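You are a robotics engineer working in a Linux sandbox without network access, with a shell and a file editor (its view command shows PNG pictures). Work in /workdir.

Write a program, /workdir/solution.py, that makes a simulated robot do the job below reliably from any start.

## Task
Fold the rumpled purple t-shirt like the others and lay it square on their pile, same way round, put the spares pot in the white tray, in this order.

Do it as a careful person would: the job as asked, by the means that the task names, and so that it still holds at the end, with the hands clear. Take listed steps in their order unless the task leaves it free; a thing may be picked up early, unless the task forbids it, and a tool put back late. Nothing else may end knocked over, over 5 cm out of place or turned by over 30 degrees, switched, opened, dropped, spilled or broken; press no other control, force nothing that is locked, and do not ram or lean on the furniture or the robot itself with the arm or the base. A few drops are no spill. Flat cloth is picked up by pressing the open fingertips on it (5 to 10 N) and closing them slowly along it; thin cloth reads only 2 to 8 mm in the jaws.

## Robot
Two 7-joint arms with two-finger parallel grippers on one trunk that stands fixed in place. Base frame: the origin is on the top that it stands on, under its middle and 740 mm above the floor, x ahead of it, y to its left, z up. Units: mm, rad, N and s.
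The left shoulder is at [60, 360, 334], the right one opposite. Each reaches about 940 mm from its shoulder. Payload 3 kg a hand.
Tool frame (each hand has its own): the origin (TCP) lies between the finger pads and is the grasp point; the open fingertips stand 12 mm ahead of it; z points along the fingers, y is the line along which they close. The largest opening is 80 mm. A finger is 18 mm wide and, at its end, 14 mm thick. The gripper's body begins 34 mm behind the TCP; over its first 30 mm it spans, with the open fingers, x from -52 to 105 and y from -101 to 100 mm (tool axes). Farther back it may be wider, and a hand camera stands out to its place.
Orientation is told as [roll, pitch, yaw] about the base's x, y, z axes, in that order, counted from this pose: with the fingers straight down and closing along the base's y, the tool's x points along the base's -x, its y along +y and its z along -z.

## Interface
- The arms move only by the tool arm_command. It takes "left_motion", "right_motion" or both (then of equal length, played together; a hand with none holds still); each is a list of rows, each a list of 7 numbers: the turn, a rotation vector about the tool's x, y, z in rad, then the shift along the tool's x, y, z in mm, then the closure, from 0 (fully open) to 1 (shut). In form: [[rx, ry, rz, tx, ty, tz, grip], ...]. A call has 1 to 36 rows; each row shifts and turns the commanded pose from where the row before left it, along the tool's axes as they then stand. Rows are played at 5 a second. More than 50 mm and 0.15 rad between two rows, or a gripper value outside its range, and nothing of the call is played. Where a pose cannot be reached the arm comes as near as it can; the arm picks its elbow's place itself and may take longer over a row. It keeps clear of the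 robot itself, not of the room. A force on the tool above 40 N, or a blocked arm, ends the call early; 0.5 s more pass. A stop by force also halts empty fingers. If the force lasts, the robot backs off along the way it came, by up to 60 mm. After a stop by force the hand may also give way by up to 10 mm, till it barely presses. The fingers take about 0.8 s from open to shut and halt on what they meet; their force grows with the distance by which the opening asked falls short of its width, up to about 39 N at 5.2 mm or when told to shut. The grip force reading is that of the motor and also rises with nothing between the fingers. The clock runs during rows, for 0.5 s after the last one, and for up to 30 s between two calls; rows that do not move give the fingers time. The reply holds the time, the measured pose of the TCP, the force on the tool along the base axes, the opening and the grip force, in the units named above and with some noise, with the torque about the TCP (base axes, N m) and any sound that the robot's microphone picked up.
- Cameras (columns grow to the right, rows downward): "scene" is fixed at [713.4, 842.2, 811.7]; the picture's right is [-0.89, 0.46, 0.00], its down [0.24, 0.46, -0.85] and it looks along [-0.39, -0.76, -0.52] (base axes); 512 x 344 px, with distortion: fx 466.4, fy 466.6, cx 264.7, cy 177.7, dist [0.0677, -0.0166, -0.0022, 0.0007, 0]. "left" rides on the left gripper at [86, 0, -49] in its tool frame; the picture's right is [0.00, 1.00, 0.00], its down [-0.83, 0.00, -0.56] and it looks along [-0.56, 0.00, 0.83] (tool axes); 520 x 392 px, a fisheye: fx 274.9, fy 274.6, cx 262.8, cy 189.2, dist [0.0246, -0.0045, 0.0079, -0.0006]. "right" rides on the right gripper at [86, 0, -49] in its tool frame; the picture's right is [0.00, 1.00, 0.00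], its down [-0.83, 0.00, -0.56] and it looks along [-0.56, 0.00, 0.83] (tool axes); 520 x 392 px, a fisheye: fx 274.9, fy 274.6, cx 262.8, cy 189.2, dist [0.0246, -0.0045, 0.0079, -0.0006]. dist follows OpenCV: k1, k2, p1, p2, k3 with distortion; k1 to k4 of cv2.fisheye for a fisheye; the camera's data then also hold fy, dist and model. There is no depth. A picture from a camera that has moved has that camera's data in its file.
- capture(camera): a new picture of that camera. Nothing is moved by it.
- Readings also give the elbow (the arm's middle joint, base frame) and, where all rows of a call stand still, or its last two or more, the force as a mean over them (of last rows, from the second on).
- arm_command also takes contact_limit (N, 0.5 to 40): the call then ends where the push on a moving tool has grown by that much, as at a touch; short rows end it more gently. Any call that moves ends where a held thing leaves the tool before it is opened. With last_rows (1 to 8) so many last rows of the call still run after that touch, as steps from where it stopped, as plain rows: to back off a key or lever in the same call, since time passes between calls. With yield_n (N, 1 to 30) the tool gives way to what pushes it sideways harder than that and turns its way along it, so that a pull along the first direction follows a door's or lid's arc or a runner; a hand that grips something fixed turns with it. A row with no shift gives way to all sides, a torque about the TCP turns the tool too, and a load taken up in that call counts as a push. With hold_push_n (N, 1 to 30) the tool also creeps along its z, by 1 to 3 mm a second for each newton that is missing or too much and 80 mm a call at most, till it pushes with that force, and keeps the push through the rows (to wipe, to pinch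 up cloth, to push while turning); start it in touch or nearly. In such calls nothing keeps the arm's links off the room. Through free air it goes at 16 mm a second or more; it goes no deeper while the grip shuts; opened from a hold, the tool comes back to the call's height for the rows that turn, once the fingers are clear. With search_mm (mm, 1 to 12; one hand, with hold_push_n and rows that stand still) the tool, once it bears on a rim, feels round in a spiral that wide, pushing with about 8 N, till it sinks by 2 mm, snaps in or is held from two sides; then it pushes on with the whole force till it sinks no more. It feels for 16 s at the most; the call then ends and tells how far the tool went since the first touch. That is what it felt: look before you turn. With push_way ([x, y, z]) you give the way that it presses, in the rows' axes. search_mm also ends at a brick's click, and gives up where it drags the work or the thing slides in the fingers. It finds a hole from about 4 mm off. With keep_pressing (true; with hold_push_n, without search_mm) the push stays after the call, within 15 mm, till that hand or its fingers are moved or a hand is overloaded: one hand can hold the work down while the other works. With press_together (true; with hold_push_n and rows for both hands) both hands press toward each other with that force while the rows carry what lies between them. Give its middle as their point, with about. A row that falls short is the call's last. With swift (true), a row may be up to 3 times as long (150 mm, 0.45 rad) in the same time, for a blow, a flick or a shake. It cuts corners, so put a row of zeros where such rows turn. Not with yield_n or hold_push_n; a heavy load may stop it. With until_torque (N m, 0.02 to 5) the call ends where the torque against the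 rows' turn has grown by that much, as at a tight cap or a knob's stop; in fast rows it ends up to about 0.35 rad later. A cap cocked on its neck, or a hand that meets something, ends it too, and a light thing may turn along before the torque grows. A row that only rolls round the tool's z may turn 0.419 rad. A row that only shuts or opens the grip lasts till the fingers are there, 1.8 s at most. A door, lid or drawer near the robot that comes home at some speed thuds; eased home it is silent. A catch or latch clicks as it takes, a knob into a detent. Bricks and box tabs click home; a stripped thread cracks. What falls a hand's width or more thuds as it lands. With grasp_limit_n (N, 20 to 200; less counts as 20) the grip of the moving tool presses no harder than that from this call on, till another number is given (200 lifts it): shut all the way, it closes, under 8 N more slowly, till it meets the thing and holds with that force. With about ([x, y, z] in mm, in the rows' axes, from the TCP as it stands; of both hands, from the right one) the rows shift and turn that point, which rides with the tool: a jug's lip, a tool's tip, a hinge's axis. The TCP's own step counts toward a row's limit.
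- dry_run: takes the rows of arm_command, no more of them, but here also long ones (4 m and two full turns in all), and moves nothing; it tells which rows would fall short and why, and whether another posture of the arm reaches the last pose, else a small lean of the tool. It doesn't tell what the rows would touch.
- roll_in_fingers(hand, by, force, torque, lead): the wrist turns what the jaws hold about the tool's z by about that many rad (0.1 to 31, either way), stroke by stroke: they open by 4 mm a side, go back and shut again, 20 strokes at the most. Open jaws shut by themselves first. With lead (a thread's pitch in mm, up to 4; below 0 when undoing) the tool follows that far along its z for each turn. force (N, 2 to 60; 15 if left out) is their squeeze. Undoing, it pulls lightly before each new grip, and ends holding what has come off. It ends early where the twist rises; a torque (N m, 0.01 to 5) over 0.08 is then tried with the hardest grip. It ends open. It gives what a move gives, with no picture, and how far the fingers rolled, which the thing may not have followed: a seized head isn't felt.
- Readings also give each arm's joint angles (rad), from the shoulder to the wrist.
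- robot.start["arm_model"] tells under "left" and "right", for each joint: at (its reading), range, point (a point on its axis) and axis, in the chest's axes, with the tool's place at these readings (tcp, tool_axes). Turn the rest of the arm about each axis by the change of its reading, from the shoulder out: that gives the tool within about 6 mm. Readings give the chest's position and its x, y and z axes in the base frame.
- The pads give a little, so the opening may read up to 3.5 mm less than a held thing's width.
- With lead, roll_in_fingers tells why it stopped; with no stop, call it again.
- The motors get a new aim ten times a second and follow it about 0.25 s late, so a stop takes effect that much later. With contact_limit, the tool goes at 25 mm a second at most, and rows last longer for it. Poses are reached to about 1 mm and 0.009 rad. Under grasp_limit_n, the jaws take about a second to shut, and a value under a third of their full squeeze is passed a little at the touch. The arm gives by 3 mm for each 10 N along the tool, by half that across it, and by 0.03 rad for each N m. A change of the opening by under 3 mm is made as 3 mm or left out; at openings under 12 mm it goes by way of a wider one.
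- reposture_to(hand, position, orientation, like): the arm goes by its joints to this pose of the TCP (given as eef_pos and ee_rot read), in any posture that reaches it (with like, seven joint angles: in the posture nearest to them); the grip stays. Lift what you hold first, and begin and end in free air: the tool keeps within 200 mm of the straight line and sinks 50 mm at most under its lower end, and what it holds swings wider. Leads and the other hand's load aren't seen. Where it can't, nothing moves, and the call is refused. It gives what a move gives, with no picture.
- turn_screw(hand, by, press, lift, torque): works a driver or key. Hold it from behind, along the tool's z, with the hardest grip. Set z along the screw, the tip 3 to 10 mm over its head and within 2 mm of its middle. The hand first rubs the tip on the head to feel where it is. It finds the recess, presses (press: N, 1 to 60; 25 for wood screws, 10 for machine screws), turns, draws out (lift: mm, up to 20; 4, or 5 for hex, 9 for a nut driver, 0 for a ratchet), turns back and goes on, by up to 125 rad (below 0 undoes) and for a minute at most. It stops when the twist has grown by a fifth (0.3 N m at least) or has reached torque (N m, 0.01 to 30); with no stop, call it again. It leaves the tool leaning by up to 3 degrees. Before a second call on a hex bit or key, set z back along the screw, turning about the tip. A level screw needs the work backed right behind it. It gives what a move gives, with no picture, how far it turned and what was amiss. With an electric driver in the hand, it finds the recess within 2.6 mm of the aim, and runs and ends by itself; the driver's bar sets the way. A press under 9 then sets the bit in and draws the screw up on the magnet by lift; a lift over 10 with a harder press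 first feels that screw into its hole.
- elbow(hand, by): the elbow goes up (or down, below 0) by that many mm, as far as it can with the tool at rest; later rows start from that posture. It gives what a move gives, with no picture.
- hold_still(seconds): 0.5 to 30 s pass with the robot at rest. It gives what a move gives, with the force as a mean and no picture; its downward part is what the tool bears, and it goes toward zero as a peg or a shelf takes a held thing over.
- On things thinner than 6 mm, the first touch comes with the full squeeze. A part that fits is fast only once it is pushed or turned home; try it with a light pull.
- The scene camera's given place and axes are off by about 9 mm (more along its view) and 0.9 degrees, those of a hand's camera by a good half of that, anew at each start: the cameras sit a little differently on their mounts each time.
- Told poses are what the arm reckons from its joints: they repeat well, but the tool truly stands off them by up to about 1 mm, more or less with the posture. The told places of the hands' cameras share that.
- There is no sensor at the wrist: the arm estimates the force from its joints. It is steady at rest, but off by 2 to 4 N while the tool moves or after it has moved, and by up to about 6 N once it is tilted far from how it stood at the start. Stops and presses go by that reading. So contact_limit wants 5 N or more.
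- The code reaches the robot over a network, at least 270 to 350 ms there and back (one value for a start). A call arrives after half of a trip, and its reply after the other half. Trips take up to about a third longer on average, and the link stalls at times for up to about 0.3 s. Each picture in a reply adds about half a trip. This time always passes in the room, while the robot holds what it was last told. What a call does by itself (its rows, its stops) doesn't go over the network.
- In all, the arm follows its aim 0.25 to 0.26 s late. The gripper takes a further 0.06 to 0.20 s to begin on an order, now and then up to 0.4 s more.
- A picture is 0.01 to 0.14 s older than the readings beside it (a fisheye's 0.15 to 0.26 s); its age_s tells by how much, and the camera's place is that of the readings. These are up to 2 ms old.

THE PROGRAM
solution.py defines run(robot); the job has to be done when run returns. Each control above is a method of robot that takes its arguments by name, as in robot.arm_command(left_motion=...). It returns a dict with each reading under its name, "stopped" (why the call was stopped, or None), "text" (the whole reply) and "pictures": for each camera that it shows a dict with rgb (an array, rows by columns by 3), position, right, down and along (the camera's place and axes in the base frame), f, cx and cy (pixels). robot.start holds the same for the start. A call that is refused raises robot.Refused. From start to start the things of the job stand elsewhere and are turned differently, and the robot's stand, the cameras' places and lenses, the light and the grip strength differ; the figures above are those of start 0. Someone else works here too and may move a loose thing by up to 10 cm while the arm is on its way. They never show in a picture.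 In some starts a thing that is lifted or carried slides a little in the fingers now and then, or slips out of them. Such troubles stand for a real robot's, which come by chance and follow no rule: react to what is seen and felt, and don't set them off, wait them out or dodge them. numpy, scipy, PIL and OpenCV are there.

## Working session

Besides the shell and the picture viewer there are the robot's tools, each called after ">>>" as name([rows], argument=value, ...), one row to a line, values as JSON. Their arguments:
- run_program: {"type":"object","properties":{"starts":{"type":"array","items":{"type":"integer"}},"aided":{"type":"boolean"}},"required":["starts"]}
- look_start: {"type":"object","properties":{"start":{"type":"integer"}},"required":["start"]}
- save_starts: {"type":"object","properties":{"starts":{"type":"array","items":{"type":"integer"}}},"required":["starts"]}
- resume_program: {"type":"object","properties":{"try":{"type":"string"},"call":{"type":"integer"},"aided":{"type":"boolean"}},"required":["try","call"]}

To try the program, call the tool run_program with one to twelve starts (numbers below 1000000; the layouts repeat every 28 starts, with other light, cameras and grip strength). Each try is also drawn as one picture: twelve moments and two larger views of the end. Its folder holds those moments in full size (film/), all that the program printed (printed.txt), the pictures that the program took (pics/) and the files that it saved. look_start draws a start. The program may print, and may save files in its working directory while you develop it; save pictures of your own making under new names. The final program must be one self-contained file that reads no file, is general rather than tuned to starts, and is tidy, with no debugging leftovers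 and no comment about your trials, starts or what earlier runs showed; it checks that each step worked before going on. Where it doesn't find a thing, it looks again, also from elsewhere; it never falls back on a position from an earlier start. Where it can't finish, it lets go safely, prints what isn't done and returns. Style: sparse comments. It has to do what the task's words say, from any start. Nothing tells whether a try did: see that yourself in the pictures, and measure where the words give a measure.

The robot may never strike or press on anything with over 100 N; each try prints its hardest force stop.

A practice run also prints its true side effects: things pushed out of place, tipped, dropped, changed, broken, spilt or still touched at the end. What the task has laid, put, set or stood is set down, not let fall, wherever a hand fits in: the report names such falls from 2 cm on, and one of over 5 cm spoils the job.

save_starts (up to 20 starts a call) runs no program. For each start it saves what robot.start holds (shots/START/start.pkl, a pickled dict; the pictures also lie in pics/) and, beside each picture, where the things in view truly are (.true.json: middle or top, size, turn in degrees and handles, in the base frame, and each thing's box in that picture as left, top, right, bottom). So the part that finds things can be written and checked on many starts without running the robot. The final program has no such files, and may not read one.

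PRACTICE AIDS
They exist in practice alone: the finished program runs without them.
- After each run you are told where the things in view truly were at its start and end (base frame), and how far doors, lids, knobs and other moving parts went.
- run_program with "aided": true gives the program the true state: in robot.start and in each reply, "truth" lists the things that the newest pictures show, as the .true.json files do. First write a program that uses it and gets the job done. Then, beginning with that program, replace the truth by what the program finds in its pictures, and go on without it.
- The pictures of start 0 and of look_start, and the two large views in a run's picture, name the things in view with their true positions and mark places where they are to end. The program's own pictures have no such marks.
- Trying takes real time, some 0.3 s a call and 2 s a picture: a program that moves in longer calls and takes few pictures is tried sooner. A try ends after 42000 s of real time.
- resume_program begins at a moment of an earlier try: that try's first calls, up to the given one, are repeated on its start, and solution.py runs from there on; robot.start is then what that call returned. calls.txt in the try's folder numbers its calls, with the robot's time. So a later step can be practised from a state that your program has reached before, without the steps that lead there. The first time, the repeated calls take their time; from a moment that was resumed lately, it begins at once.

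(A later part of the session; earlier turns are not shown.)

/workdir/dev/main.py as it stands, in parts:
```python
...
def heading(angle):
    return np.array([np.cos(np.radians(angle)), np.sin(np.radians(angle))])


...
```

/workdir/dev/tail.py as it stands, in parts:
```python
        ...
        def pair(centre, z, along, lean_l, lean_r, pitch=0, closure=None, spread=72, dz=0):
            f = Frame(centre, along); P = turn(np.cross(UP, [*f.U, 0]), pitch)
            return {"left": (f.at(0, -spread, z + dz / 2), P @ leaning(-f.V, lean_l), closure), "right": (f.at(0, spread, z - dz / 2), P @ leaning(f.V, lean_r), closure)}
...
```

```bash
cd /workdir; sed -n 420,760p dev/main.py
```

```text
                r.append((on_plane(pic, edge, 0)[:, 0] - x[11]) / np.sqrt(len(edge) / 2))
        return np.concatenate(r)

    marks = []
    for pic in pics:
        edge = find_edge(pic)
        marks.append((pixel(pic, find_pot(pic), POT_MIDDLE), pixel(pic, find_heart(pic), PILE_TOP),
                      None if edge is None else project(pic, edge)))
    for with_pot in (True, False):
        x = np.array([0.0] * 6 + [*pics[0]["position"][:2]] * 2 + [PILE_TOP, pics[0]["position"][0]])
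        for loss in ("linear", "soft_l1"):
            x = least_squares(residuals, x, loss=loss, f_scale=1.5, x_scale=[5] * 3 + [0.01] * 3 + [50] * 6,
                              args=(with_pot,)).x
        log("   calibrate", x[:3], np.degrees(x[3:6]), x[6:], float(np.abs(residuals(x, with_pot)).max()), ["".join("-+"[m is not None] for m in k) for k in marks])  #D
        if np.abs(residuals(x, with_pot)).max() < 5:
            return x[:6]
    return np.zeros(6)


# ---------------------------------------------------------------- moving

class Arms:
    def __init__(self, robot):
        self.robot, self.reply = robot, robot.start
        self.aim = {hand: self.measured(hand, 0.0) for hand in HANDS}
        self.mount = {hand: np.zeros(6) for hand in HANDS}

    def measured(self, hand, closure):
        rotation = Rot.from_euler("xyz", self.reply[hand + "_ee_rot"]).as_matrix() @ FINGERS_DOWN
        return np.array(self.reply[hand + "_eef_pos"], float), rotation, closure

    def place(self, hand):
        return self.aim[hand][0]

    def width(self, hand):
        return self.reply[hand + "_width"]

    def holds(self, hand):
        return self.aim[hand][2] == SHUT and self.width(hand) > 1.2

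    def look(self, hand):
        reply = self.robot.capture(camera=hand)
        log("   look", hand, [(t.get("own_corners"), t.get("neck"), t.get("corners"), t.get("top_z")) for t in reply.get("truth") or [] if t["name"] == "purple t-shirt"])  #D
        return remounted(reply["pictures"][hand], self.mount[hand])

    def path(self, ways, step):
        at = {hand: self.aim[hand] for hand in HANDS if any(hand in way for way in ways)}
        path = []
        for way in ways:
            legs, rows = {}, way.get("rows", 1)
            for hand, (p, R, g) in at.items():
                goal = (*way.get(hand, ()), None, None, None)
                q, Q, c = (old if new is None else new for old, new in zip((p, R, g), goal))
                twist = Rot.from_matrix(R.T @ Q).as_rotvec()
                legs[hand] = p, q - p, R, twist, c, g - c
                rows = max(rows, int(np.ceil(max(norm(q - p) / step, norm(twist) / 0.13))))
            for t in np.linspace(0, 1, rows + 1)[1:]:
                at = {hand: (p + t * shift, R @ Rot.from_rotvec(t * twist).as_matrix(), c + (1 - t) * back)
                      for hand, (p, shift, R, twist, c, back) in legs.items()}
                path.append(at)
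        return path

    def go(self, *ways, step=45.0, **options):
        """Moves through ways, each {hand: (place, rotation, closure), "rows": least number of rows}.

        Parts that are None or left out stay. Returns whether a contact_limit ended the move.
        """
        path = self.path(ways, step) if any(ways) else []
        for first in range(0, len(path), 36):
            part, motions = path[first:first + 36], {}
            held = [hand for hand in part[0] if self.holds(hand) and all(at[hand][2] == SHUT for at in part)]
            for hand in part[0]:
                motions[hand + "_motion"] = rows_between([self.aim[hand]] + [at[hand] for at in part])
            self.reply = self.robot.arm_command(**motions, **options)
            ended = self.reply["stopped"] or ("out of reach" in self.reply["text"] and "out of reach")
            for hand, goal in part[-1].items():
                actual = self.measured(hand, goal[2])
                log(f"  {hand[0]} n={len(part)} t={self.reply['clock']}", actual[0], "off", actual[0] - goal[0], "w", self.width(hand), "F", self.reply[hand + "_force"], "q", np.round(self.reply[hand + "_joint angles"], 1))  #D
                drifted = abs(goal[0][2]) > 30 and norm(actual[0] - goal[0]) > 2.5
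                self.aim[hand] = actual if ended or drifted else goal
            if ended:  #D
                log("   TEXT", ended, [l for l in self.reply["text"].split("\n") if "joints allow" not in l and not l.startswith(("left_", "right_", "chest", "clock"))])  #D
            if not all(self.holds(hand) for hand in held):
                raise Setback("what was held slipped from the fingers")
            if self.reply["stopped"] and "contact_limit" in options:
                return True
            if self.reply["stopped"] or any(norm(self.place(hand) - goal[0]) > 25 for hand, goal in part[-1].items()):
                raise Blocked(f"a move ended early ({ended})")
        return False

    def reaches(self, hand, places, Q):
        rows = rows_between([self.aim[hand]] + [(p, Q, self.aim[hand][2]) for p in places])
        return "every row is in reach" in self.robot.dry_run(**{hand + "_motion": rows})["text"]

    def settle(self, hand, p, Q, closure=None, swing=0.0):
        """Goes by the joints to a pose, with the wrist unwound and the elbow up or swung outward."""
        side, p = 1 if hand == "left" else -1, np.asarray(p, float)
        base = -side * np.arctan2(*(p - 210 * Q[:, 2] - SHOULDER[hand])[1::-1])
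        roll = side * np.arctan2(-Q[0, 1], Q[1, 1])
        guess = [base - swing, swing / 2, swing, 2.1, -swing / 2, 1.3, base + roll - 2 * np.pi * (roll > 1.8)]
        like = joints_for(self.robot.start["arm_model"][hand], p - self.robot.start["chest position"], Q, guess)
        try:
            self.reply = self.robot.reposture_to(
                hand=hand, position=[float(x) for x in p], like=[float(x) for x in like],
                orientation=[float(x) for x in Rot.from_matrix(Q @ FINGERS_DOWN).as_euler("xyz")])
        except self.robot.Refused as refusal:
            raise Setback(f"a pose is out of reach ({refusal})") from None
        log(f"  {hand[0]} settle t={self.reply['clock']}", self.reply[hand + "_eef_pos"], "q", np.round(self.reply[hand + "_joint angles"], 1), "dev", float(np.abs(like - self.reply[hand + "_joint angles"]).max()), self.reply["stopped"])  #D
        if self.reply["stopped"]:
            self.aim[hand] = self.measured(hand, self.aim[hand][2])
            raise Setback(f"a move ended early ({self.reply['stopped']})")
        self.aim[hand] = p, Q, self.aim[hand][2]
        if closure is not None and closure != self.aim[hand][2]:
            self.go({hand: (None, None, closure)})

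    def pinch(self, spots, inward, z=12.3, slide=0.0):
        """Presses the open fingertips on the cloth and closes them; an empty hand tries again farther in."""
        ajar = {hand: self.aim[hand][2] for hand in spots}
        empty = list(spots)
        for deeper in (0, 7, 14):
            def level(height, rows):
                return {"rows": rows, **{hand: ([*(spots[hand] + deeper * inward), height],) for hand in empty}}
            try:
                self.go(level(42, 1), level(21, 2), level(z, 3),
                        {"rows": 6 if slide else 3,
                         **{hand: ([*(spots[hand] + (deeper + slide) * inward), z], None, SHUT) for hand in empty}})
            except Blocked:
                pass
            empty = [hand for hand in spots if not 2 < self.width(hand) < 16]
            if not empty:
                return
            log("   EMPTY", empty)  #D
            self.go({hand: (self.place(hand) + 10 * UP, None, ajar[hand]) for hand in empty}, level(50, 2))
        self.go({hand: (None, None, ajar[hand]) for hand in spots},
                {hand: ([*spot, 130],) for hand, spot in spots.items()})
        raise Missed("the fingers caught no cloth")

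    def release(self, away):
        """Opens the fingers and slips them off the cloth, each hand along its level direction."""
        def step(along, up, closure):
            return {hand: (self.place(hand) + [*(along * way), up], None, closure) for hand, way in away.items()}
        self.go(step(0, 2, 0.85), step(10, 9, 0.78), step(20, 22, 0.65), step(24, 38, 0.5))


# ---------------------------------------------------------------- the job

class Job:
    def __init__(self, robot):
        self.arms = Arms(robot)
        self.pile = self.heart = self.edge = self.side = self.end = self.axis = self.collar = None

    def at(self, x, y, z):
        """A place given from the table's front edge and from the pile's end of the free stretch."""
        return np.array([self.edge + x, self.end + y, z], float)

    def search(self, hand, find, spots, what):
        for spot in spots:
            self.arms.settle(hand, *overhead(spot))
            found = find(self.arms.look(hand))
            if found is not None:
                return found
        raise Setback(f"{what} was not found")

    def shirt_outline(self, y, z, short=0):
        spots = [self.at(-111, y, 430), self.at(-90, y - 60, 470), self.at(-140, y + 40, 470)]
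        return self.search("left", lambda pic: find_shirt(pic, self.side - short, z), spots, "the shirt")

    def survey(self):
        """Calibrates the hands' cameras and measures the pile, the table's edge and the free stretch."""
        arms = self.arms
        arms.go({hand: ([max(arms.place(hand)[0], 400), arms.place(hand)[1], 350], None, AJAR) for hand in HANDS},
                {"left": overhead([370, 200, 470], 6), "right": overhead([370, -300, 480], 6)})
        pics = {hand: [arms.look(hand)] for hand in HANDS}
        heart = find_heart(pics["left"][0])
        if heart is None:
            heart = self.search("left", find_heart, [[350, y, 450] for y in (450, 250, 50)], "the pile")
        y = heart[1]
        for left, right in ((([400, y - 150, 300], tool(-165, 5)), ([400, y - 745, 300], tool(165, 5))),
                            (([440, y - 20, 300], tool(-80, 25, 10)), ([440, y - 785, 300], tool(80, 25, -5))),
                            (overhead([heart[0] + 50, y, 400]), overhead([360, y - 740, 420]))):
            arms.go({"left": left, "right": right})
            for hand in HANDS:
                pics[hand].append(arms.look(hand))
        for hand in HANDS:
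            arms.mount[hand] = calibrate(pics[hand])
            pics[hand] = [remounted(pic, arms.mount[hand]) for pic in pics[hand]]
        edges = [edge for edge in map(find_edge, pics["left"] + pics["right"]) if edge is not None]
        if not edges:
            edges = [self.search("left", find_edge, [[380, y - k, 400] for k in (100, 300)], "the table's edge")]
        self.edge = np.median(np.concatenate(edges)[:, 0])
        self.measure_pile(heart)
        self.side = self.pile.origin[1] - 97
        tray, pot = find_tray(pics["right"][-1]), find_pot(pics["right"][-1])
        things = [tray.at(u, v)[1] for u in (-62, 62) for v in (-47, 47)] if tray else []
        things += [pot[1] + 19] if pot is not None and pot[0] > 150 else []
        self.end = self.side - np.clip((self.side - 465 - max(things, default=self.side)) / 2, 0, 15)
        log("survey edge", self.edge, "pile", self.pile.origin, self.pile.U, "side", self.side, "end", self.end, "pot", pot, "mount", {h: m.tolist() for h, m in arms.mount.items()})  #D

    def measure_pile(self, near):
        def find(pic):
            heart, pile = find_heart(pic), find_pile(pic)
            log("   pile", heart, pile and (pile[0].origin.round(1), round(pile[1]), round(pile[2])))  #D
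            if heart is not None and self.pile and norm(heart - self.heart) < 6:
                return self.pile, self.heart
            return pile and (pile[0], heart)
        spots = [[near[0] + x, near[1] + y, z] for x, y, z in ((50, 0, 400), (80, -40, 470), (20, 40, 470))]
        self.pile, self.heart = self.search("left", find, spots, "the pile")

    def hang(self):
        """Lifts the shirt by a sleeve, so that the opposite corner of the hem hangs lowest."""
        arms = self.arms

        def cuff(pic):
            return find_cuff(find_shirt(pic, self.side))
        arms.settle("right", self.at(89, -705, 280), tool(90, 20, 30), 0.0)
        spots = [self.at(-101, -260, 430), self.at(-81, -420, 380), self.at(-141, -160, 430)]
        corner, inward = self.search("left", cuff, spots, "a sleeve")[0]
        Q = pointing(-UP, np.array([*inward, 0]) * (1 if inward[1] > 0 else -1))
        arms.go({"left": ([*(corner + 14 * inward), 170], Q)})
        near = cuff(arms.look("left"))
        log("cuff", corner, inward, near and near[0][0])  #D
        if near is None or norm(near[0][0] - corner) > 30:
            raise Missed("the sleeve is not where it was")
        spot = near[0][0] + 14 * near[0][1]
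        arms.go({"left": ([*spot, 90],)})
        arms.pinch({"left": spot}, near[0][1])
        top = np.array([self.edge - 81, max(self.end - 340, -100), 660])
        arms.go({"left": ([*spot, 150],)}, {"left": (top, tool(-90, 0, -30))})

    def take_hem(self):
        arms, top, lines = self.arms, self.arms.place("left"), []
        for azimuth, lean, away, z in ((55, 60, 180, 190), (0, 70, 130, 204)):
            place = [*(top[:2] + away * heading(azimuth - 90)), z]
            arms.go({"right": (place, turn(UP, azimuth) @ tool(90, 0, lean), 0.0)})
            lines.append(lowest_ray(arms.look("right")))
        corner, doubt = crossing(lines)
        log("lowest", corner, doubt)  #D
        if doubt > 12 or norm((corner - top)[:2]) > 110:
            raise Missed("the shirt's lowest corner was not found")
        if not 440 < top[2] - corner[2] < 560:
            raise Setback("the shirt does not hang by its diagonal")
        grip = corner + 16 * UP
        arms.go({"right": (grip - [0, 70, 0], tool(90, 0, 90))}, {"right": (grip,), "rows": 3},
                {"right": (None, None, SHUT)})
        if not arms.holds("right"):
            arms.go({"right": (None, None, 0.0)}, {"right": (grip + [40, -150, 30], tool(90, 0, 70))})
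            raise Missed("the hem was missed")

    def lay_diagonal(self):
        """Lays the shirt down between the hands, which leaves the other sleeve on the far side."""
        arms = self.arms
        half = norm(arms.place("left") - arms.place("right")) / 2 - 4
        start = (arms.place("left") + arms.place("right")) / 2
        slant = half * np.array([0, *heading(15)])
        ways = []
        for t in np.linspace(0, 1, 5)[1:]:
            middle = start + t * (self.at(-41, -445, 330) + slant - start)
            line = half * np.array([0, *heading(90 - 75 * t)])
            ways.append({"left": (middle + line, tool(-90, 30 * t, -30 * (1 - t))),
                         "right": (middle - line, tool(90, 30 * t, 90 * (1 - t)))})
        arms.go(*ways)
        arms.go({hand: (arms.place(hand) - 60 * UP,) for hand in HANDS},
                {hand: within_reach(hand, arms.place(hand) - [150, 0, 190], yaw, 30)
                 for hand, yaw in zip(HANDS, (-90, 90))},
                {"left": within_reach("left", self.at(-241, -220, 130), -90, 30),
                 "right": within_reach("right", self.at(-251, -445, 80), 90, 25)}, step=40)
        arms.go({"left": (None, None, AJAR)}, {"left": (arms.place("left") + [60, 0, 100],)})

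    def take_sleeve(self):
        arms = self.arms
        for spot in (self.at(-101, -255, 420), self.at(-60, -230, 330)):
            arms.go({"left": overhead(spot)})
            cuff = find_cuff(find_shirt(arms.look("left"), self.side))
            if cuff:
                break
        else:
            raise Setback("the second sleeve does not show")
        corner, inward = cuff[1]
        log("sleeve", corner, inward)  #D
        arms.go({"left": ([*(corner + 17 * inward), 100], tool(-90))})
        arms.pinch({"left": corner + 17 * inward}, inward)

    def spread(self):
        """Hangs the shirt by one side, draws it over the edge on to the table and folds that side in."""
        arms = self.arms

        def both(xl, zl, xr, zr, pitch_l=30, pitch_r=20, yl=-83):
            return {"left": within_reach("left", self.at(xl, yl, zl), -90, pitch_l),
                    "right": within_reach("right", self.at(xr, -405, zr), 90, pitch_r)}
        arms.go({"left": ([*arms.place("left")[:2], 120],)},
                both(-21, 560, -21, 453), both(80, 530, 90, 423), both(89, 227, 104, 120))
        arms.go(both(-229, 227, -180, 120), both(-233, 135, -220, 34, 30, 20), step=35)
        arms.go(both(-185, 125, -217, 32, 25, 25, -90), both(-133, 80, -214, 28, 25, 25, -101),
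                both(-99, 27, -212, 23, 15, 25, -108), step=25)
        arms.release({hand: heading(-10) for hand in HANDS})
        arms.go({"left": (arms.place("left") + 80 * UP,), "right": (self.at(-110, -440, 130),)})
        arms.settle("right", self.at(-1, -620, 220), tool(90, 10))

    def measure_shirt(self):
        """The frame of the spread shirt, from its neck, the far corner of its hem, and the far fold's place."""
        outline = self.shirt_outline(-223, 4)
        hem = farthest(outline, heading(-50))
        along = 85.0
        for _ in range(3):
            neck = Frame(farthest(outline, heading(along - 12)), heading(along)).at(-4, -52)
            along = bearing(neck - hem) - bearing((SHIRT_LENGTH, SHIRT_HALF_WIDTH))
        shirt = Frame(neck, heading(along))
        u, v = shirt.of(outline)
        log("shirt neck", neck, "hem", hem, "diag", norm(neck - hem), "axis", bearing(shirt.U), "near v", [round(v[np.abs(u - k) < 10].min()) for k in range(-390, 0, 60) if (np.abs(u - k) < 10).any()])  #D
        if abs(norm(neck - hem) - np.hypot(SHIRT_LENGTH, SHIRT_HALF_WIDTH)) > 35 or abs(v.min() + 92) > 35:
            raise Setback("the shirt did not spread out flat")
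        return shirt, hem, np.clip(v[np.abs(u + 70) < 15].min() + FOLDED_WIDTH, 86, 104)

    def fold_far_side(self):
        """Takes the sleeve that hangs over the table's edge and the hem's corner, and folds them in."""
        arms = self.arms
        shirt, hem, fold = self.measure_shirt()
        flat, plane = shirt.at(*SLEEVE_TIP), self.edge + 8
        tip, way = np.array([plane, flat[1], self.edge + 3 - flat[0]]), unit([-0.7, -0.7, 0])
        corner = hem + 14 * shirt.U - 8 * shirt.V
        arms.go({"left": ([plane + 121, tip[1] + 85, 200], tool(40, 20), 0.0), "right": ([*corner, 90], tool(90))},
                {"left": ([plane + 121, tip[1] + 60, 0], pointing([-0.5, -0.7, -0.4]))})
        for _ in range(3):
            arms.go({"left": (tip + [90, 10, 5], pointing([-0.35, -0.9, -0.25]))})
            grip = find_tip(arms.look("left"), tip) + 14 * UP
            log("tip", tip, grip)  #D
            arms.go({"left": (grip - 70 * way, pointing([-0.5, -0.85, -0.1]))},
                    {"left": (grip + 3 * way, pointing(way)), "rows": 4}, {"left": (None, None, SHUT)})
            if arms.holds("left"):
                break
            arms.go({"left": (None, None, 0.0)}, {"left": (grip - 70 * way, pointing([-0.5, -0.85, -0.1]))})
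        else:
            raise Setback("the hanging sleeve was missed")
        try:
            arms.pinch({"right": corner}, unit(shirt.U - shirt.V))
        except Missed:
            raise Setback("the hem's corner was missed") from None

        def arc(angle, aside, higher=0):
            down, out = (-grip[2] - 12) * heading(angle)
            return np.array([self.edge + 3 + out, grip[1] + aside, higher - down])
```

```bash
cd /workdir; sed -n 760,1100p dev/main.py; cat dev/build.sh dev/mktail.py dev/tail.py dev/show.sh dev/fin.py
```

```text
            return np.array([self.edge + 3 + out, grip[1] + aside, higher - down])
        u, v = shirt.of(np.array([self.edge + 4 - grip[2], grip[1]]))
        v, last = 2 * fold + 28 - v, [-0.31, -0.85, -0.42]
        log("far fold", float(fold), "release", float(u), float(v))  #D

        def hem_at(p, z, pitch=0):
            return within_reach("right", np.array([*p, z]), 90, pitch, 60)
        arms.go({"left": (arc(40, 0), pointing([-0.6, -0.8, 0], spin=25))},
                {"left": (arc(85, 0), pointing([-0.5, -0.85, -0.1], spin=65))},
                {"left": (arc(130, 3), pointing([-0.3, -0.9, -0.3], spin=110)), "right": hem_at(corner - 3 * shirt.V, 24)},
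                {"left": (arc(170, 14, 10), pointing(last, spin=155)), "right": hem_at(corner - 15 * shirt.V, 34)},
                {"left": (shirt.at(u, 98, 122), pointing(last, spin=180)), "right": hem_at(shirt.at(-395, 102), 40)},
                {"left": (shirt.at(u, 49 + v / 2, 110), pointing(last, spin=198)), "right": hem_at(shirt.at(-395, 89), 36, -8)},
                {"left": (shirt.at(u, v, 82), pointing(last, spin=215)), "right": hem_at(shirt.at(-395, 76), 26, -15)},
                step=35)
        arms.go({"left": (None, None, 0.5)}, {"left": (arms.place("left") - 50 * unit(last),)})
        arms.release({"right": -shirt.V})
        arms.go({"left": (self.at(-31, -88, 220), pointing(last, spin=170), AJAR),
                 "right": (self.at(-41, -500, 140), tool(70, 10))})
        arms.settle("right", self.at(-21, -660, 220), tool(20, 10))

    def fold_in_half(self):
        """Takes the hem with both hands and lays it on the shoulders."""
        arms = self.arms
        outline = self.shirt_outline(-223, 8)
        strip = Frame((0, 0), heading(90))
        for _ in range(3):
            u, v = strip.of(outline)
            bands = [(u > u.min() + 30) & (u < u.min() + 90), (u > u.max() - 120) & (u < u.max() - 60)]
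            low, high = (strip.at(u[band].mean(), (v[band].min() + v[band].max()) / 2) for band in bands)
            strip = Frame(low, high - low)
        u, v = strip.of(outline)
        hem, top = u[np.abs(v) < 10].min(), u.max()
        log("strip", strip.origin, bearing(strip.U), "hem", hem, u.min(), "top", top, "sides", [(round(v[np.abs(u - k) < 10].min()), round(v[np.abs(u - k) < 10].max())) for k in np.arange(hem + 20, top - 20, 60)])  #D
        if abs(top - hem - SHIRT_LENGTH) > 45 or not 140 < np.ptp(v) < 235:
            raise Setback("the shirt's sides are not folded in")
        self.axis, self.collar = strip.U, strip.at(top, 0)
        far, near = sorted(HANDS, key=lambda hand: norm(SHOULDER[hand][:2] - strip.at(top / 2, 0)))
        across = {near: v[bands[0]].min() + 27, far: v[bands[0]].max() - 21}
        start = {hand: np.median(u[(np.abs(v - across[hand]) < 9) & (u < hem + 50)]) + 14 for hand in HANDS}
        log("hem grips", across, start)  #D

        def both(share, z, closure=None):
            goal = 2 * (top - FOLDED_LENGTH + SLIP) - 30
            trail = share * (20 if near == "right" else 0)
            posture = {near: turn([*strip.V, 0], trail) @ leaning(-strip.V, 7), far: leaning(strip.V, 25 + 10 * share)}
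            return {hand: (strip.at(u + share * (goal - 2 * u), across[hand], z), posture[hand], closure)
                    for hand, u in start.items()}
        for hand in ("right", "left"):
            place, Q, _ = both(0.25, 90)[hand]
            if hand == far:
                arms.settle(hand, place + [140, -100, 80], Q, swing=0.8)
            else:
                arms.settle(hand, place, Q, swing=0.5 * (hand == "left"))
        arms.go(both(0.15, 60, 0.45), both(0, 45))
        try:
            arms.pinch({hand: strip.at(start[hand], across[hand]) for hand in HANDS}, strip.U, 15.5)
            arms.go(both(0.05, 50), both(0.25, 100), both(0.52, 128), both(0.83, 95), both(1, 48))
            arms.go({hand: (None, None, 0.45) for hand in HANDS}, both(1, 90))
        finally:
            if not any(arms.holds(hand) for hand in HANDS):
                arms.go({far: (arms.place(far) + [130, 0, 50],), near: (self.at(-160, -220, 110),)},
                        {hand: (self.at(40 if hand == far else -130, y, 140),) for hand, y in zip(HANDS, (-110, -410))})

    def lay_on_pile(self):
        """Lifts the packet by its folded edge and lays it down the other way up, collar first."""
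        arms = self.arms
        arms.settle("right", self.at(50, -400, 170), leaning(Frame((0, 0), self.axis).V, 35), 0.3)
        self.measure_pile(self.heart)
        outline = self.shirt_outline(-160, 12, 15)
        packet = Frame(outline.mean(0), self.axis)
        u, v = packet.of(outline)
        sides = v[u < u.min() + 50]
        middle, spread = (sides.min() + sides.max()) / 2, np.ptp(sides) / 2 - 20
        fold = max(u[np.abs(v - middle - k * spread) < 10].min() for k in (-1, 1))
        length = packet.of(self.collar)[0] - fold + SLIP
        log("packet", packet.origin, "fold", fold, u.min(), "length", length, "sides", [(round(v[np.abs(u - k) < 10].min()), round(v[np.abs(u - k) < 10].max())) for k in np.arange(fold + 20, u.max() - 10, 35)])  #D
        if abs(length - FOLDED_LENGTH) > 35 or not 170 < np.ptp(u) < 260 or not 140 < np.ptp(v) < 235:
            raise Setback("the shirt did not fold in half")

        def pair(centre, z, along, lean_l, lean_r, pitch=0, closure=None):
            f = Frame(centre, along)
            P = turn(np.cross(UP, [*f.U, 0]), pitch)
            return {"left": (f.at(0, -spread, z), P @ leaning(-f.V, lean_l), closure),
                    "right": (f.at(0, spread, z), P @ leaning(f.V, lean_r), closure)}
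        grip = packet.at(fold + X["at"], middle)
        over = pair(grip, 80, packet.U, -14, 35, X["tilt"], X["ajar"])
        arms.settle("left", over["left"][0] + [40, 0, 60], over["left"][1])
        arms.go(over)
        try:
            arms.pinch({hand: over[hand][0][:2] for hand in HANDS}, packet.U, X['z'], X['slide'])
        except Missed:
            arms.go({"right": (self.at(50, -400, 170),)})
            raise
        getattr(self, "peek", lambda *c: 0)("left", "right")  #D
        pile, level = self.pile, PILE_TOP + length
        arms.go(pair(grip + (X["slide"] + 8) * packet.U, 50, packet.U, -14, 35),
                pair(grip + 45 * packet.U + [40, 0], 150, heading(75), -14, 35),
                pair(pile.at(135, 265), level + 6, heading(55), -10, 35, 10),
                pair(pile.at(122, 225), level + 41, heading(15), 0, 38, 20))

        def laying(share, height, lean, pitch, closure=None):
            centre = pile.at((share - 0.5) * length, 0)
            return pair(centre, PILE_TOP + height * length, pile.U, 3, lean, pitch, closure)
        getattr(self, "peek", lambda *c: 0)("left")  #D
        arms.go(pair(pile.at(52, 85), level + 35, pile.U, 0, 40, 35), laying(0.38, 1.11, 42, 50), laying(0.09, 1.02, 42, 60))
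        getattr(self, "peek", lambda *c: 0)("scene")  #D
        arms.go(laying(0.09, 0.88, 42, 60), laying(0.26, 0.76, 42, 55), laying(0.56, 0.5, 43, 45),
                laying(0.78, 0.29, 43, 38), laying(0.9, 0.135, 43, 35))
        arms.go({hand: (None, None, 0.55) for hand in HANDS}, laying(1.06, 0.33, 45, 35),
                {"right": (pile.at(152, 285, 220),), "left": (pile.at(162, -35, 220), tool(-70, 35))})

    def check_pile(self):
        self.arms.settle("right", *overhead(self.at(-111, -640, 420)))
        spots = [self.pile.at(u, v, z) for u, v, z in ((65, 0, 410), (100, 40, 470))]
        pile, length, width = self.search("left", lambda pic: find_pile(pic, PILE_TOP + 18), spots, "the finished pile")
        log("final", pile.origin, pile.U, float(length), float(width), "from", self.pile.origin)  #D
        size = np.array([length - FOLDED_LENGTH, width - FOLDED_WIDTH])
        if norm(pile.origin - self.pile.origin) > 20 or pile.U @ self.pile.U < 0.98 or np.abs(size).max() > 25:
            raise Setback("it does not lie square on the pile")

    def fold_shirt(self):
        for step in (self.hang, self.take_hem, self.lay_diagonal, self.take_sleeve, self.spread,
                     self.fold_far_side, self.fold_in_half, self.lay_on_pile, self.check_pile):
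            for tries_left in (2, 1, 0):
                try:
                    log("STEP", step.__name__)  #D
                    step()
                    break
                except Missed as miss:
                    log("MISSED", miss)  #D
                    if not tries_left:
                        raise

    def look_for(self, find, what):
        spots = [(-111, -640, 420), (-171, -520, 480), (-171, -780, 480), (-91, -760, 380), (-131, -900, 450)]
        return self.search("right", find, [self.at(*spot) for spot in spots], what)

    def take_pot(self, pot):
        arms = self.arms
        for _ in range(4):
            grip = np.array([*pot, POT_GRIP])
            nearer = grip + 5 * unit((SHOULDER["right"] - grip) * [1, 1, 0])
            choices = approaches(grip)
            Q = next((Q for Q in choices[:16] if arms.reaches("right", [grip - 110 * Q[:, 2], grip, nearer], Q)),
                     choices[0])
            arms.settle("right", grip - 110 * Q[:, 2] + 15 * UP, Q, 0.0)
            seen = find_pot(arms.look("right"))
            log("pot", pot, seen, bearing(-Q[:2, 2]), float(np.degrees(np.arccos(-Q[2, 2]))))  #D
            if seen is None:
                raise Missed("the pot is not where it was")
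            moved, pot = norm(seen - pot), seen
            if moved < 15:
                break
        arms.go({"right": ([*pot, POT_GRIP] - 55 * Q[:, 2],)})
        seen = find_pot(arms.look("right"))
        log("pot close", seen)  #D
        if seen is None or norm(seen - pot) > 12:
            raise Missed("the pot is not where it was")
        if arms.go({"right": ([*seen, POT_GRIP],), "rows": 4}, contact_limit=10):
            raise Missed("something is in the way of the pot")
        arms.go({"right": (None, None, SHUT)}, {"rows": 2}, grasp_limit_n=20)
        if not 28 < arms.width("right") < 42:
            raise Missed("the pot was missed")

    def carry_pot(self, tray):
        """Takes the pot low over the table, round the right arm's base, to above the tray."""
        start, Q0, _ = self.arms.aim["right"]
        goal = tray.at(0, 0, POT_GRIP + 36)
        base, Q1 = SHOULDER["right"], approaches(goal, (38,))[0]
        (r0, a0), (r1, a1) = ((norm((p - base)[:2]), bearing(p - base)) for p in (start, goal))
        twist, ways = Rot.from_matrix(Q0.T @ Q1).as_rotvec(), []
        for t in np.linspace(0, 1, 9):
            radius = max(r0 + t * (r1 - r0), min(235, r0 + 400 * t, r1 + 400 * (1 - t)))
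            place = base[:2] + radius * heading(a0 + t * (a1 - a0))
            z = np.interp(norm(place - tray.origin), (180, 230), (goal[2], POT_GRIP + 14))
            ways.append({"right": ([*place, z], Q0 @ Rot.from_rotvec(t * twist).as_matrix())})
        self.arms.go(*ways, step=25)
        return ways

    def set_pot_down(self, z):
        """Lowers the pot till it stands. Returns False if it meets something higher up than expected."""
        arms = self.arms
        p, Q, _ = arms.aim["right"]
        if arms.go({"right": ([*p[:2], z - 2],), "rows": 6}, contact_limit=6) and arms.place("right")[2] > z + 10:
            arms.go({"right": (p,)})
            return False
        log("placed at", arms.reply["right_eef_pos"])  #D
        arms.go({"right": (None, None, AJAR)}, {"rows": 2})
        arms.go({"right": (arms.place("right") - 15 * Q[:, 2] + 25 * UP,), "rows": 3},
                {"right": (p - 90 * Q[:, 2] + 60 * UP,)})
        return True

    def stow_pot(self):
        arms, wary = self.arms, True
        for tries_left in range(5, -1, -1):
            tray, pot = self.look_for(find_tray, "the tray"), self.look_for(find_pot, "the pot")
            arms.settle("right", *overhead(tray.at(0, 0, 330)))
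            tray = find_tray(arms.look("right")) or tray
            u, v = tray.of(pot)
            log("STEP pot", pot, tray.origin, u, v)  #D
            if abs(u) < 52 and abs(v) < 37:
                return
            if not tries_left:
                raise Setback("the pot could not be carried over")
            try:
                self.take_pot(pot)
                ways = self.carry_pot(tray)
                if wary and not find_tray(arms.look("right"), tray) or not self.set_pot_down(POT_GRIP + 4):
                    wary = False
                    arms.go(*ways[::-1], step=25)
                    self.set_pot_down(POT_GRIP)
            except Setback as setback:
                log("SETBACK", setback)  #D
                p, Q, _ = arms.aim["right"]
                if not (arms.holds("right") and arms.width("right") > 28 and self.set_pot_down(POT_GRIP)):
                    arms.go({"right": (None, None, 0.0)}, {"right": (p - 110 * Q[:, 2] + 30 * UP,)})

    def let_go(self):
        """Lowers what is held, opens the fingers and takes the hands up and apart."""
        arms = self.arms
        high = {hand: arms.place(hand) for hand in HANDS if arms.holds(hand) and arms.place(hand)[2] > 120}
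        with suppress(Setback):
            arms.go({hand: ([min(x, self.edge - 120), y, 120],) for hand, (x, y, _) in high.items()}, contact_limit=12)
        for hand in sorted(HANDS, key=lambda hand: -arms.place(hand)[0]):
            p, Q, _ = arms.aim[hand]
            with suppress(Setback):
                arms.go({hand: (p + 10 * UP, None, AJAR)}, {hand: (p - 70 * Q[:, 2] + 50 * UP,)})
            with suppress(Setback):
                arms.settle(hand, *overhead(self.at(-90, 40 if hand == "left" else -640, 450)))


def run(robot):
    job = Job(robot)
    try:
        job.survey()
    except Setback as setback:
        print(f"Not done: neither the shirt nor the pot, because {setback}.")
        return
    for task, name in ((job.fold_shirt, "folding the shirt on to the pile"), (job.stow_pot, "stowing the pot")):
        try:
            task()
            log("RESULT done", name)  #D
        except Setback as setback:
            log("RESULT FAILED", name, setback)  #D
            print(f"Not done: {name}, because {setback}.")
            job.let_go()
#!/bin/bash
# build.sh [tail.py] : development build; build.sh final : without the #D lines
cd /workdir/dev
if [ "$1" = final ]; then grep -v '#D$' main.py > ../solution.py; else cat main.py $1 > ../solution.py; fi
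python3 -m py_compile ../solution.py && rm -rf ../__pycache__; wc -l ../solution.py
"""mktail.py run_start 'code' : a tail that rebuilds the Job from a try's log and runs code."""
import sys,re
t=open('/workdir/runs/%s/log.txt'%sys.argv[1]).read()
g=re.search(r"survey edge (\S+) pile (\[.*?\]) (\[.*?\]) side (\S+) end (\S+) pot .* mount (.*)",t).groups()
heart=re.findall(r"   pile (\[.*?\])",t)[0]; ax=re.search(r"strip (\[.*?\]) (\S+) hem \S+ \S+ top (\S+)",t)
open('/workdir/dev/tail.py','w').write(f'''

def run(robot):
    job = Job(robot); arms = job.arms
    job.edge, job.pile, job.side, job.end, job.heart = {g[0]}, Frame({g[1]}, {g[2]}), {g[3]}, {g[4]}, np.array({heart})
    arms.mount = {{h: np.array(m) for h, m in {g[5]}.items()}}
    {"job.axis = heading(%s); job.collar = Frame(%s, job.axis).at(%s, 0)"%(ax[2],ax[1],ax[3]) if ax else "pass"}
    for h in HANDS:
        w = arms.width(h); arms.aim[h] = (*arms.aim[h][:2], SHUT if w < 12 else 1 - w / 80)
    log("survey edge", job.edge, "pile", job.pile.origin, job.pile.U, "side", job.side, "end", job.end, "pot", None, "mount", {g[5]})
    def peek(*cams):
        for c in cams:
            r = robot.capture(camera=c)
        log("   PEEK", [(t.get("own_corners"), t.get("neck"), t.get("corners"), t.get("top_z")) for t in r.get("truth") or [] if t["name"] == "purple t-shirt"])
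    job.peek = peek
    try:
{chr(10).join("        "+l for l in sys.argv[2].split(chr(10)))}
    except Exception:
        import traceback
        log(traceback.format_exc()[-900:])
''')


def run(robot):
    job = Job(robot); arms = job.arms
    job.edge, job.pile, job.side, job.end, job.heart = 473.0, Frame([279.33, 484.39], [1.0, 0.03]), 387.39, 387.39, np.array([293.87, 482.75])
    arms.mount = {h: np.array(m) for h, m in {'left': [1.5161096715031774, -0.2504732683006172, -1.0790430345910673, -0.0019842328816453243, -0.0030319277742903183, -0.0008769800091935116], 'right': [-5.732754945415527, 1.1533059914044963, 1.3644916877779147, -0.0023332815156230082, 0.0012087155245211413, 0.0045984163644881]}.items()}
    job.axis = heading(80.97); job.collar = Frame([305.73, 2.31], job.axis).at(370.83, 0)
    for h in HANDS:
        w = arms.width(h); arms.aim[h] = (*arms.aim[h][:2], SHUT if w < 12 else 1 - w / 80)
    log("survey edge", job.edge, "pile", job.pile.origin, job.pile.U, "side", job.side, "end", job.end, "pot", None, "mount", {'left': [1.5161096715031774, -0.2504732683006172, -1.0790430345910673, -0.0019842328816453243, -0.0030319277742903183, -0.0008769800091935116], 'right': [-5.732754945415527, 1.1533059914044963, 1.3644916877779147, -0.0023332815156230082, 0.0012087155245211413, 0.0045984163644881]})
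    def peek(*cams):
        for c in cams:
            r = robot.capture(camera=c)
        log("   PEEK", [(t.get("own_corners"), t.get("neck"), t.get("corners"), t.get("top_z")) for t in r.get("truth") or [] if t["name"] == "purple t-shirt"])
    job.peek = peek
    try:
        packet = Frame([349.7, 271.05], job.axis); fold, middle = -95.4, -2.0
        def pair(centre, z, along, lean_l, lean_r, pitch=0, closure=None, spread=72, dz=0):
            f = Frame(centre, along); P = turn(np.cross(UP, [*f.U, 0]), pitch)
            return {"left": (f.at(0, -spread, z + dz / 2), P @ leaning(-f.V, lean_l), closure), "right": (f.at(0, spread, z - dz / 2), P @ leaning(f.V, lean_r), closure)}
        grip = packet.at(fold, middle); over = pair(grip, 80, packet.U, -14, 35, -8, 0.4)
        arms.settle("left", over["left"][0] + [40, 0, 60], over["left"][1]); arms.go(over)
        arms.pinch({h: over[h][0][:2] for h in HANDS}, packet.U, 17.5, 22)
        def meas(tag):
            r = robot.capture(camera="right"); t = [t for t in r["truth"] if t["name"] == "purple t-shirt"][0]
            a, b = arms.place("left"), arms.place("right"); d = unit((a - b) * [1, 1, 0]); m = (a + b) / 2
            log("MEAS", tag, "neck", float((t["neck"] - m) @ d), float(m[2] - t["neck"][2]), "hem", [round(float((c - m) @ d)) for c in t["own_corners"][:2]], [round(m[2] - c[2]) for c in t["own_corners"][:2]], "w", arms.width("left"), arms.width("right"))
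        arms.go(pair(grip + 30 * packet.U, 50, packet.U, -14, 35), pair(grip + 80 * packet.U + [40, 0], 170, packet.U, -14, 35), pair(grip + 90 * packet.U + [70, 0], 280, packet.U, -14, 35), {"rows": 4}); meas("plain")
        c = [400, 260]
        for tag, a in (("turned", (-14, 35, 0, None, 72, 0)), ("left0", (0, 35, 0, None, 72, 0)), ("right45", (0, 45, 0, None, 72, 0)), ("back", (-14, 35, 0, None, 72, 0)), ("pitch50", (-14, 35, 50, None, 72, 0)), ("wide", (-14, 35, 20, None, 76, 0)), ("narrow", (-14, 35, 20, None, 67, 0)), ("dz+15", (-14, 35, 20, None, 72, 15)), ("dz-15", (-14, 35, 20, None, 72, -15))):
            arms.go(pair(c, 300, heading(15), *a), {"rows": 5}); meas(tag)
    except Exception:
        import traceback
        log(traceback.format_exc()[-900:])
#!/bin/bash
# show.sh run : the key lines of each log
for d in /workdir/runs/$1_start*; do echo "== ${d##*_}  $(grep -c . $d/log.txt) $(cat $d/printed.txt | tr '\n' ' ')"; grep -E "^(shirt|far fold|strip|hem grips|packet|final|RESULT|MISSED|SETBACK|placed|   EMPTY|   TEXT|<run_path>|[A-Za-z]*Error)" $d/log.txt | sed -e 's/np.float64//g' -e 's/\(\.[0-9]\)[0-9]*/\1/g' | cut -c1-${W:-190}; done
"""fin.py run [starts]: strip, packet and finished pile of each try, from above and calibrated."""
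import sys,glob,re,types,numpy as np,cv2
sys.path.insert(0,'/workdir/dev'); import vz
M=types.ModuleType('m'); exec(open('/workdir/dev/main.py').read(),M.__dict__); M.log=lambda *a:None
rows=[]
for d in sorted(glob.glob('/workdir/runs/%s_start*'%sys.argv[1])):
    n=d.split('start')[1]
    if sys.argv[2:] and n not in sys.argv[2:]: continue
    t=open(d+'/log.txt').read(); m=np.array(eval(re.search(r"mount (.*)",t)[1])['left']); py=185 if float(re.search(r"side (\S+)",t)[1])<200 else 485
    F=sorted(glob.glob(d+'/pics/*_left.png'))[1:]; step=None; k=0; P={}
    for l in t.split('\n'):
        if l.startswith('STEP'): step=l[5:]
        if 'look left' in l: P.setdefault(step,[]).append(F[k]); k+=1
    ims=[]
    for st,i,z,box in(('fold_in_half',0,8,(170,470,py-580,py-80)),('lay_on_pile',-1,14,(190,490,py-370,py-70)),('check_pile',0,55,(125,425,py-140,py+140))):
        if st in P:
            p=vz.load(P[st][i]); p={k:(np.array(v) if isinstance(v,list) else v) for k,v in p.items()}
            im=vz.ortho(M.remounted(p,m),z,*box,1.0,grid=False); im=np.clip((im/255.)**0.7*255,0,255).astype(np.uint8)
            if st=='check_pile': cv2.rectangle(im,(140-94,275-114-125),(140+94,275+114-125),(0,255,0),1)
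        else: im=np.zeros((300,box[3]-box[2],3),np.uint8)
        ims.append(im)
    r=np.hstack(ims); cv2.putText(r,n,(5,20),0,0.7,(0,0,255),2); rows.append(r)
cv2.imwrite('/tmp/m.png',vz.tile(rows,1 if len(rows)<4 else 2))
```

```bash
cd /workdir/dev; python3 - <<'E'
t=open('tail.py').read()
t=t.replace('''pair(grip + 80 * packet.U + [40, 0], 170, packet.U, -14, 35), pair(grip + 90 * packet.U + [70, 0], 280, packet.U, -14, 35), {"rows": 4})''','''pair(grip + 45 * packet.U + [40, 0], 150, heading(75), -14, 35), pair([410, 220], 285, heading(55), -14, 35), {"rows": 4})''')
t=t.replace('c = [400, 260]','c = [400, 230]')
open('tail.py','w').write(t)
E
./build.sh tail.py; ls ../runs | tail
```

```text
1040 ../solution.py
028_start4
029_start14
029_start21
029_start24
029_start27
029_start3
029_start4
030_start21
031_start21
032_start21
```

>>> resume_program(try="029_start21", call=71, aided=true)

```text
start 21: the program ran to its end; ended at 224 s after 23 calls; force stops 0; side effects: order tee is still touched; picture: runs/033_start21/film.png
truly, at the start (base frame, mm): purple t-shirt middle [277.0, 157.0, 22.0], its own corners (two of the hem, then the upper outer ends) [[322.0, 189.0, 3.0], [274.0, 150.0, 2.0], [233.0, 211.0, 1.0], [343.0, 53.0, 2.0]], the middle of its top edge [239.0, 113.0, 2.0], 22% lying open; spares pot middle [104.0, -213.0, 17.0], turned 63.0 degrees; order tray top [321.0, -135.0, 4.0], turned 125.0 degrees; white tray middle [321.0, -135.0, 11.0], turned 125.0 degrees
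truly, at the end (base frame, mm): purple t-shirt middle [399.0, 220.0, 208.0], its own corners (two of the hem, then the upper outer ends) [[423.0, 155.0, 115.0], [397.0, 264.0, 87.0], [410.0, 199.0, 134.0], [386.0, 256.0, 181.0]], the middle of its top edge [398.0, 186.0, 97.0], 10% lying open; spares pot middle [104.0, -213.0, 17.0], turned 63.0 degrees; order tray top [321.0, -135.0, 4.0], turned 125.0 degrees; folded purple t-shirt middle [275.0, 485.0, 31.0], turned 91.0 degrees; folded purple t-shirt middle [265.0, 481.0, 10.0], turned 89.0 degrees; white tray middle [321.0, -135.0, 11.0], turned 125.0 degrees
```

```bash
cd /workdir; grep -E "MEAS|TEXT|Error" runs/033_start21/log.txt | cut -c1-250; ls runs/033_start21 runs/033_start21/pics runs/033_start21/film
```

```text
MEAS plain neck -34.9 204.0 hem [-67, 39] [188, 204] w 5.9 7.8
MEAS turned neck -34.45 205.0 hem [-67, 38] [188, 205] w 5.9 7.8
MEAS left0 neck -32.44 204.0 hem [-64, 31] [188, 199] w 5.9 7.8
MEAS right45 neck -23.96 203.0 hem [-47, 23] [185, 199] w 5.9 7.8
MEAS back neck -32.84 206.0 hem [-70, 40] [188, 205] w 5.9 7.8
MEAS pitch50 neck -27.97 196.0 hem [-82, 46] [190, 203] w 4.8 7.4
MEAS wide neck -27.1 205.0 hem [-76, 44] [192, 206] w 4.8 7.4
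MEAS narrow neck -27.54 207.0 hem [-72, 39] [192, 207] w 4.8 7.4
MEAS dz+15 neck -11.43 207.0 hem [-68, 54] [200, 200] w 4.8 7.4
MEAS dz-15 neck -41.98 203.0 hem [-78, 33] [185, 213] w 4.8 7.4
runs/033_start21:
calls.txt
film
film.png
log.txt
pics
printed.txt
solution.py

runs/033_start21/film:
00_186s.png
01_186s.png
02_198s.png
03_198s.png
04_198s.png
05_209s.png
06_209s.png
07_221s.png
08_221s.png
09_221s.png
10_224s.png
11_224s.png

runs/033_start21/pics:
096_left.json
096_left.png
102_right.json
102_right.png
104_right.json
104_right.png
106_right.json
106_right.png
108_right.json
108_right.png
111_right.json
111_right.png
113_right.json
113_right.png
115_right.json
115_right.png
117_right.json
117_right.png
120_right.json
120_right.png
122_right.json
122_right.png
```

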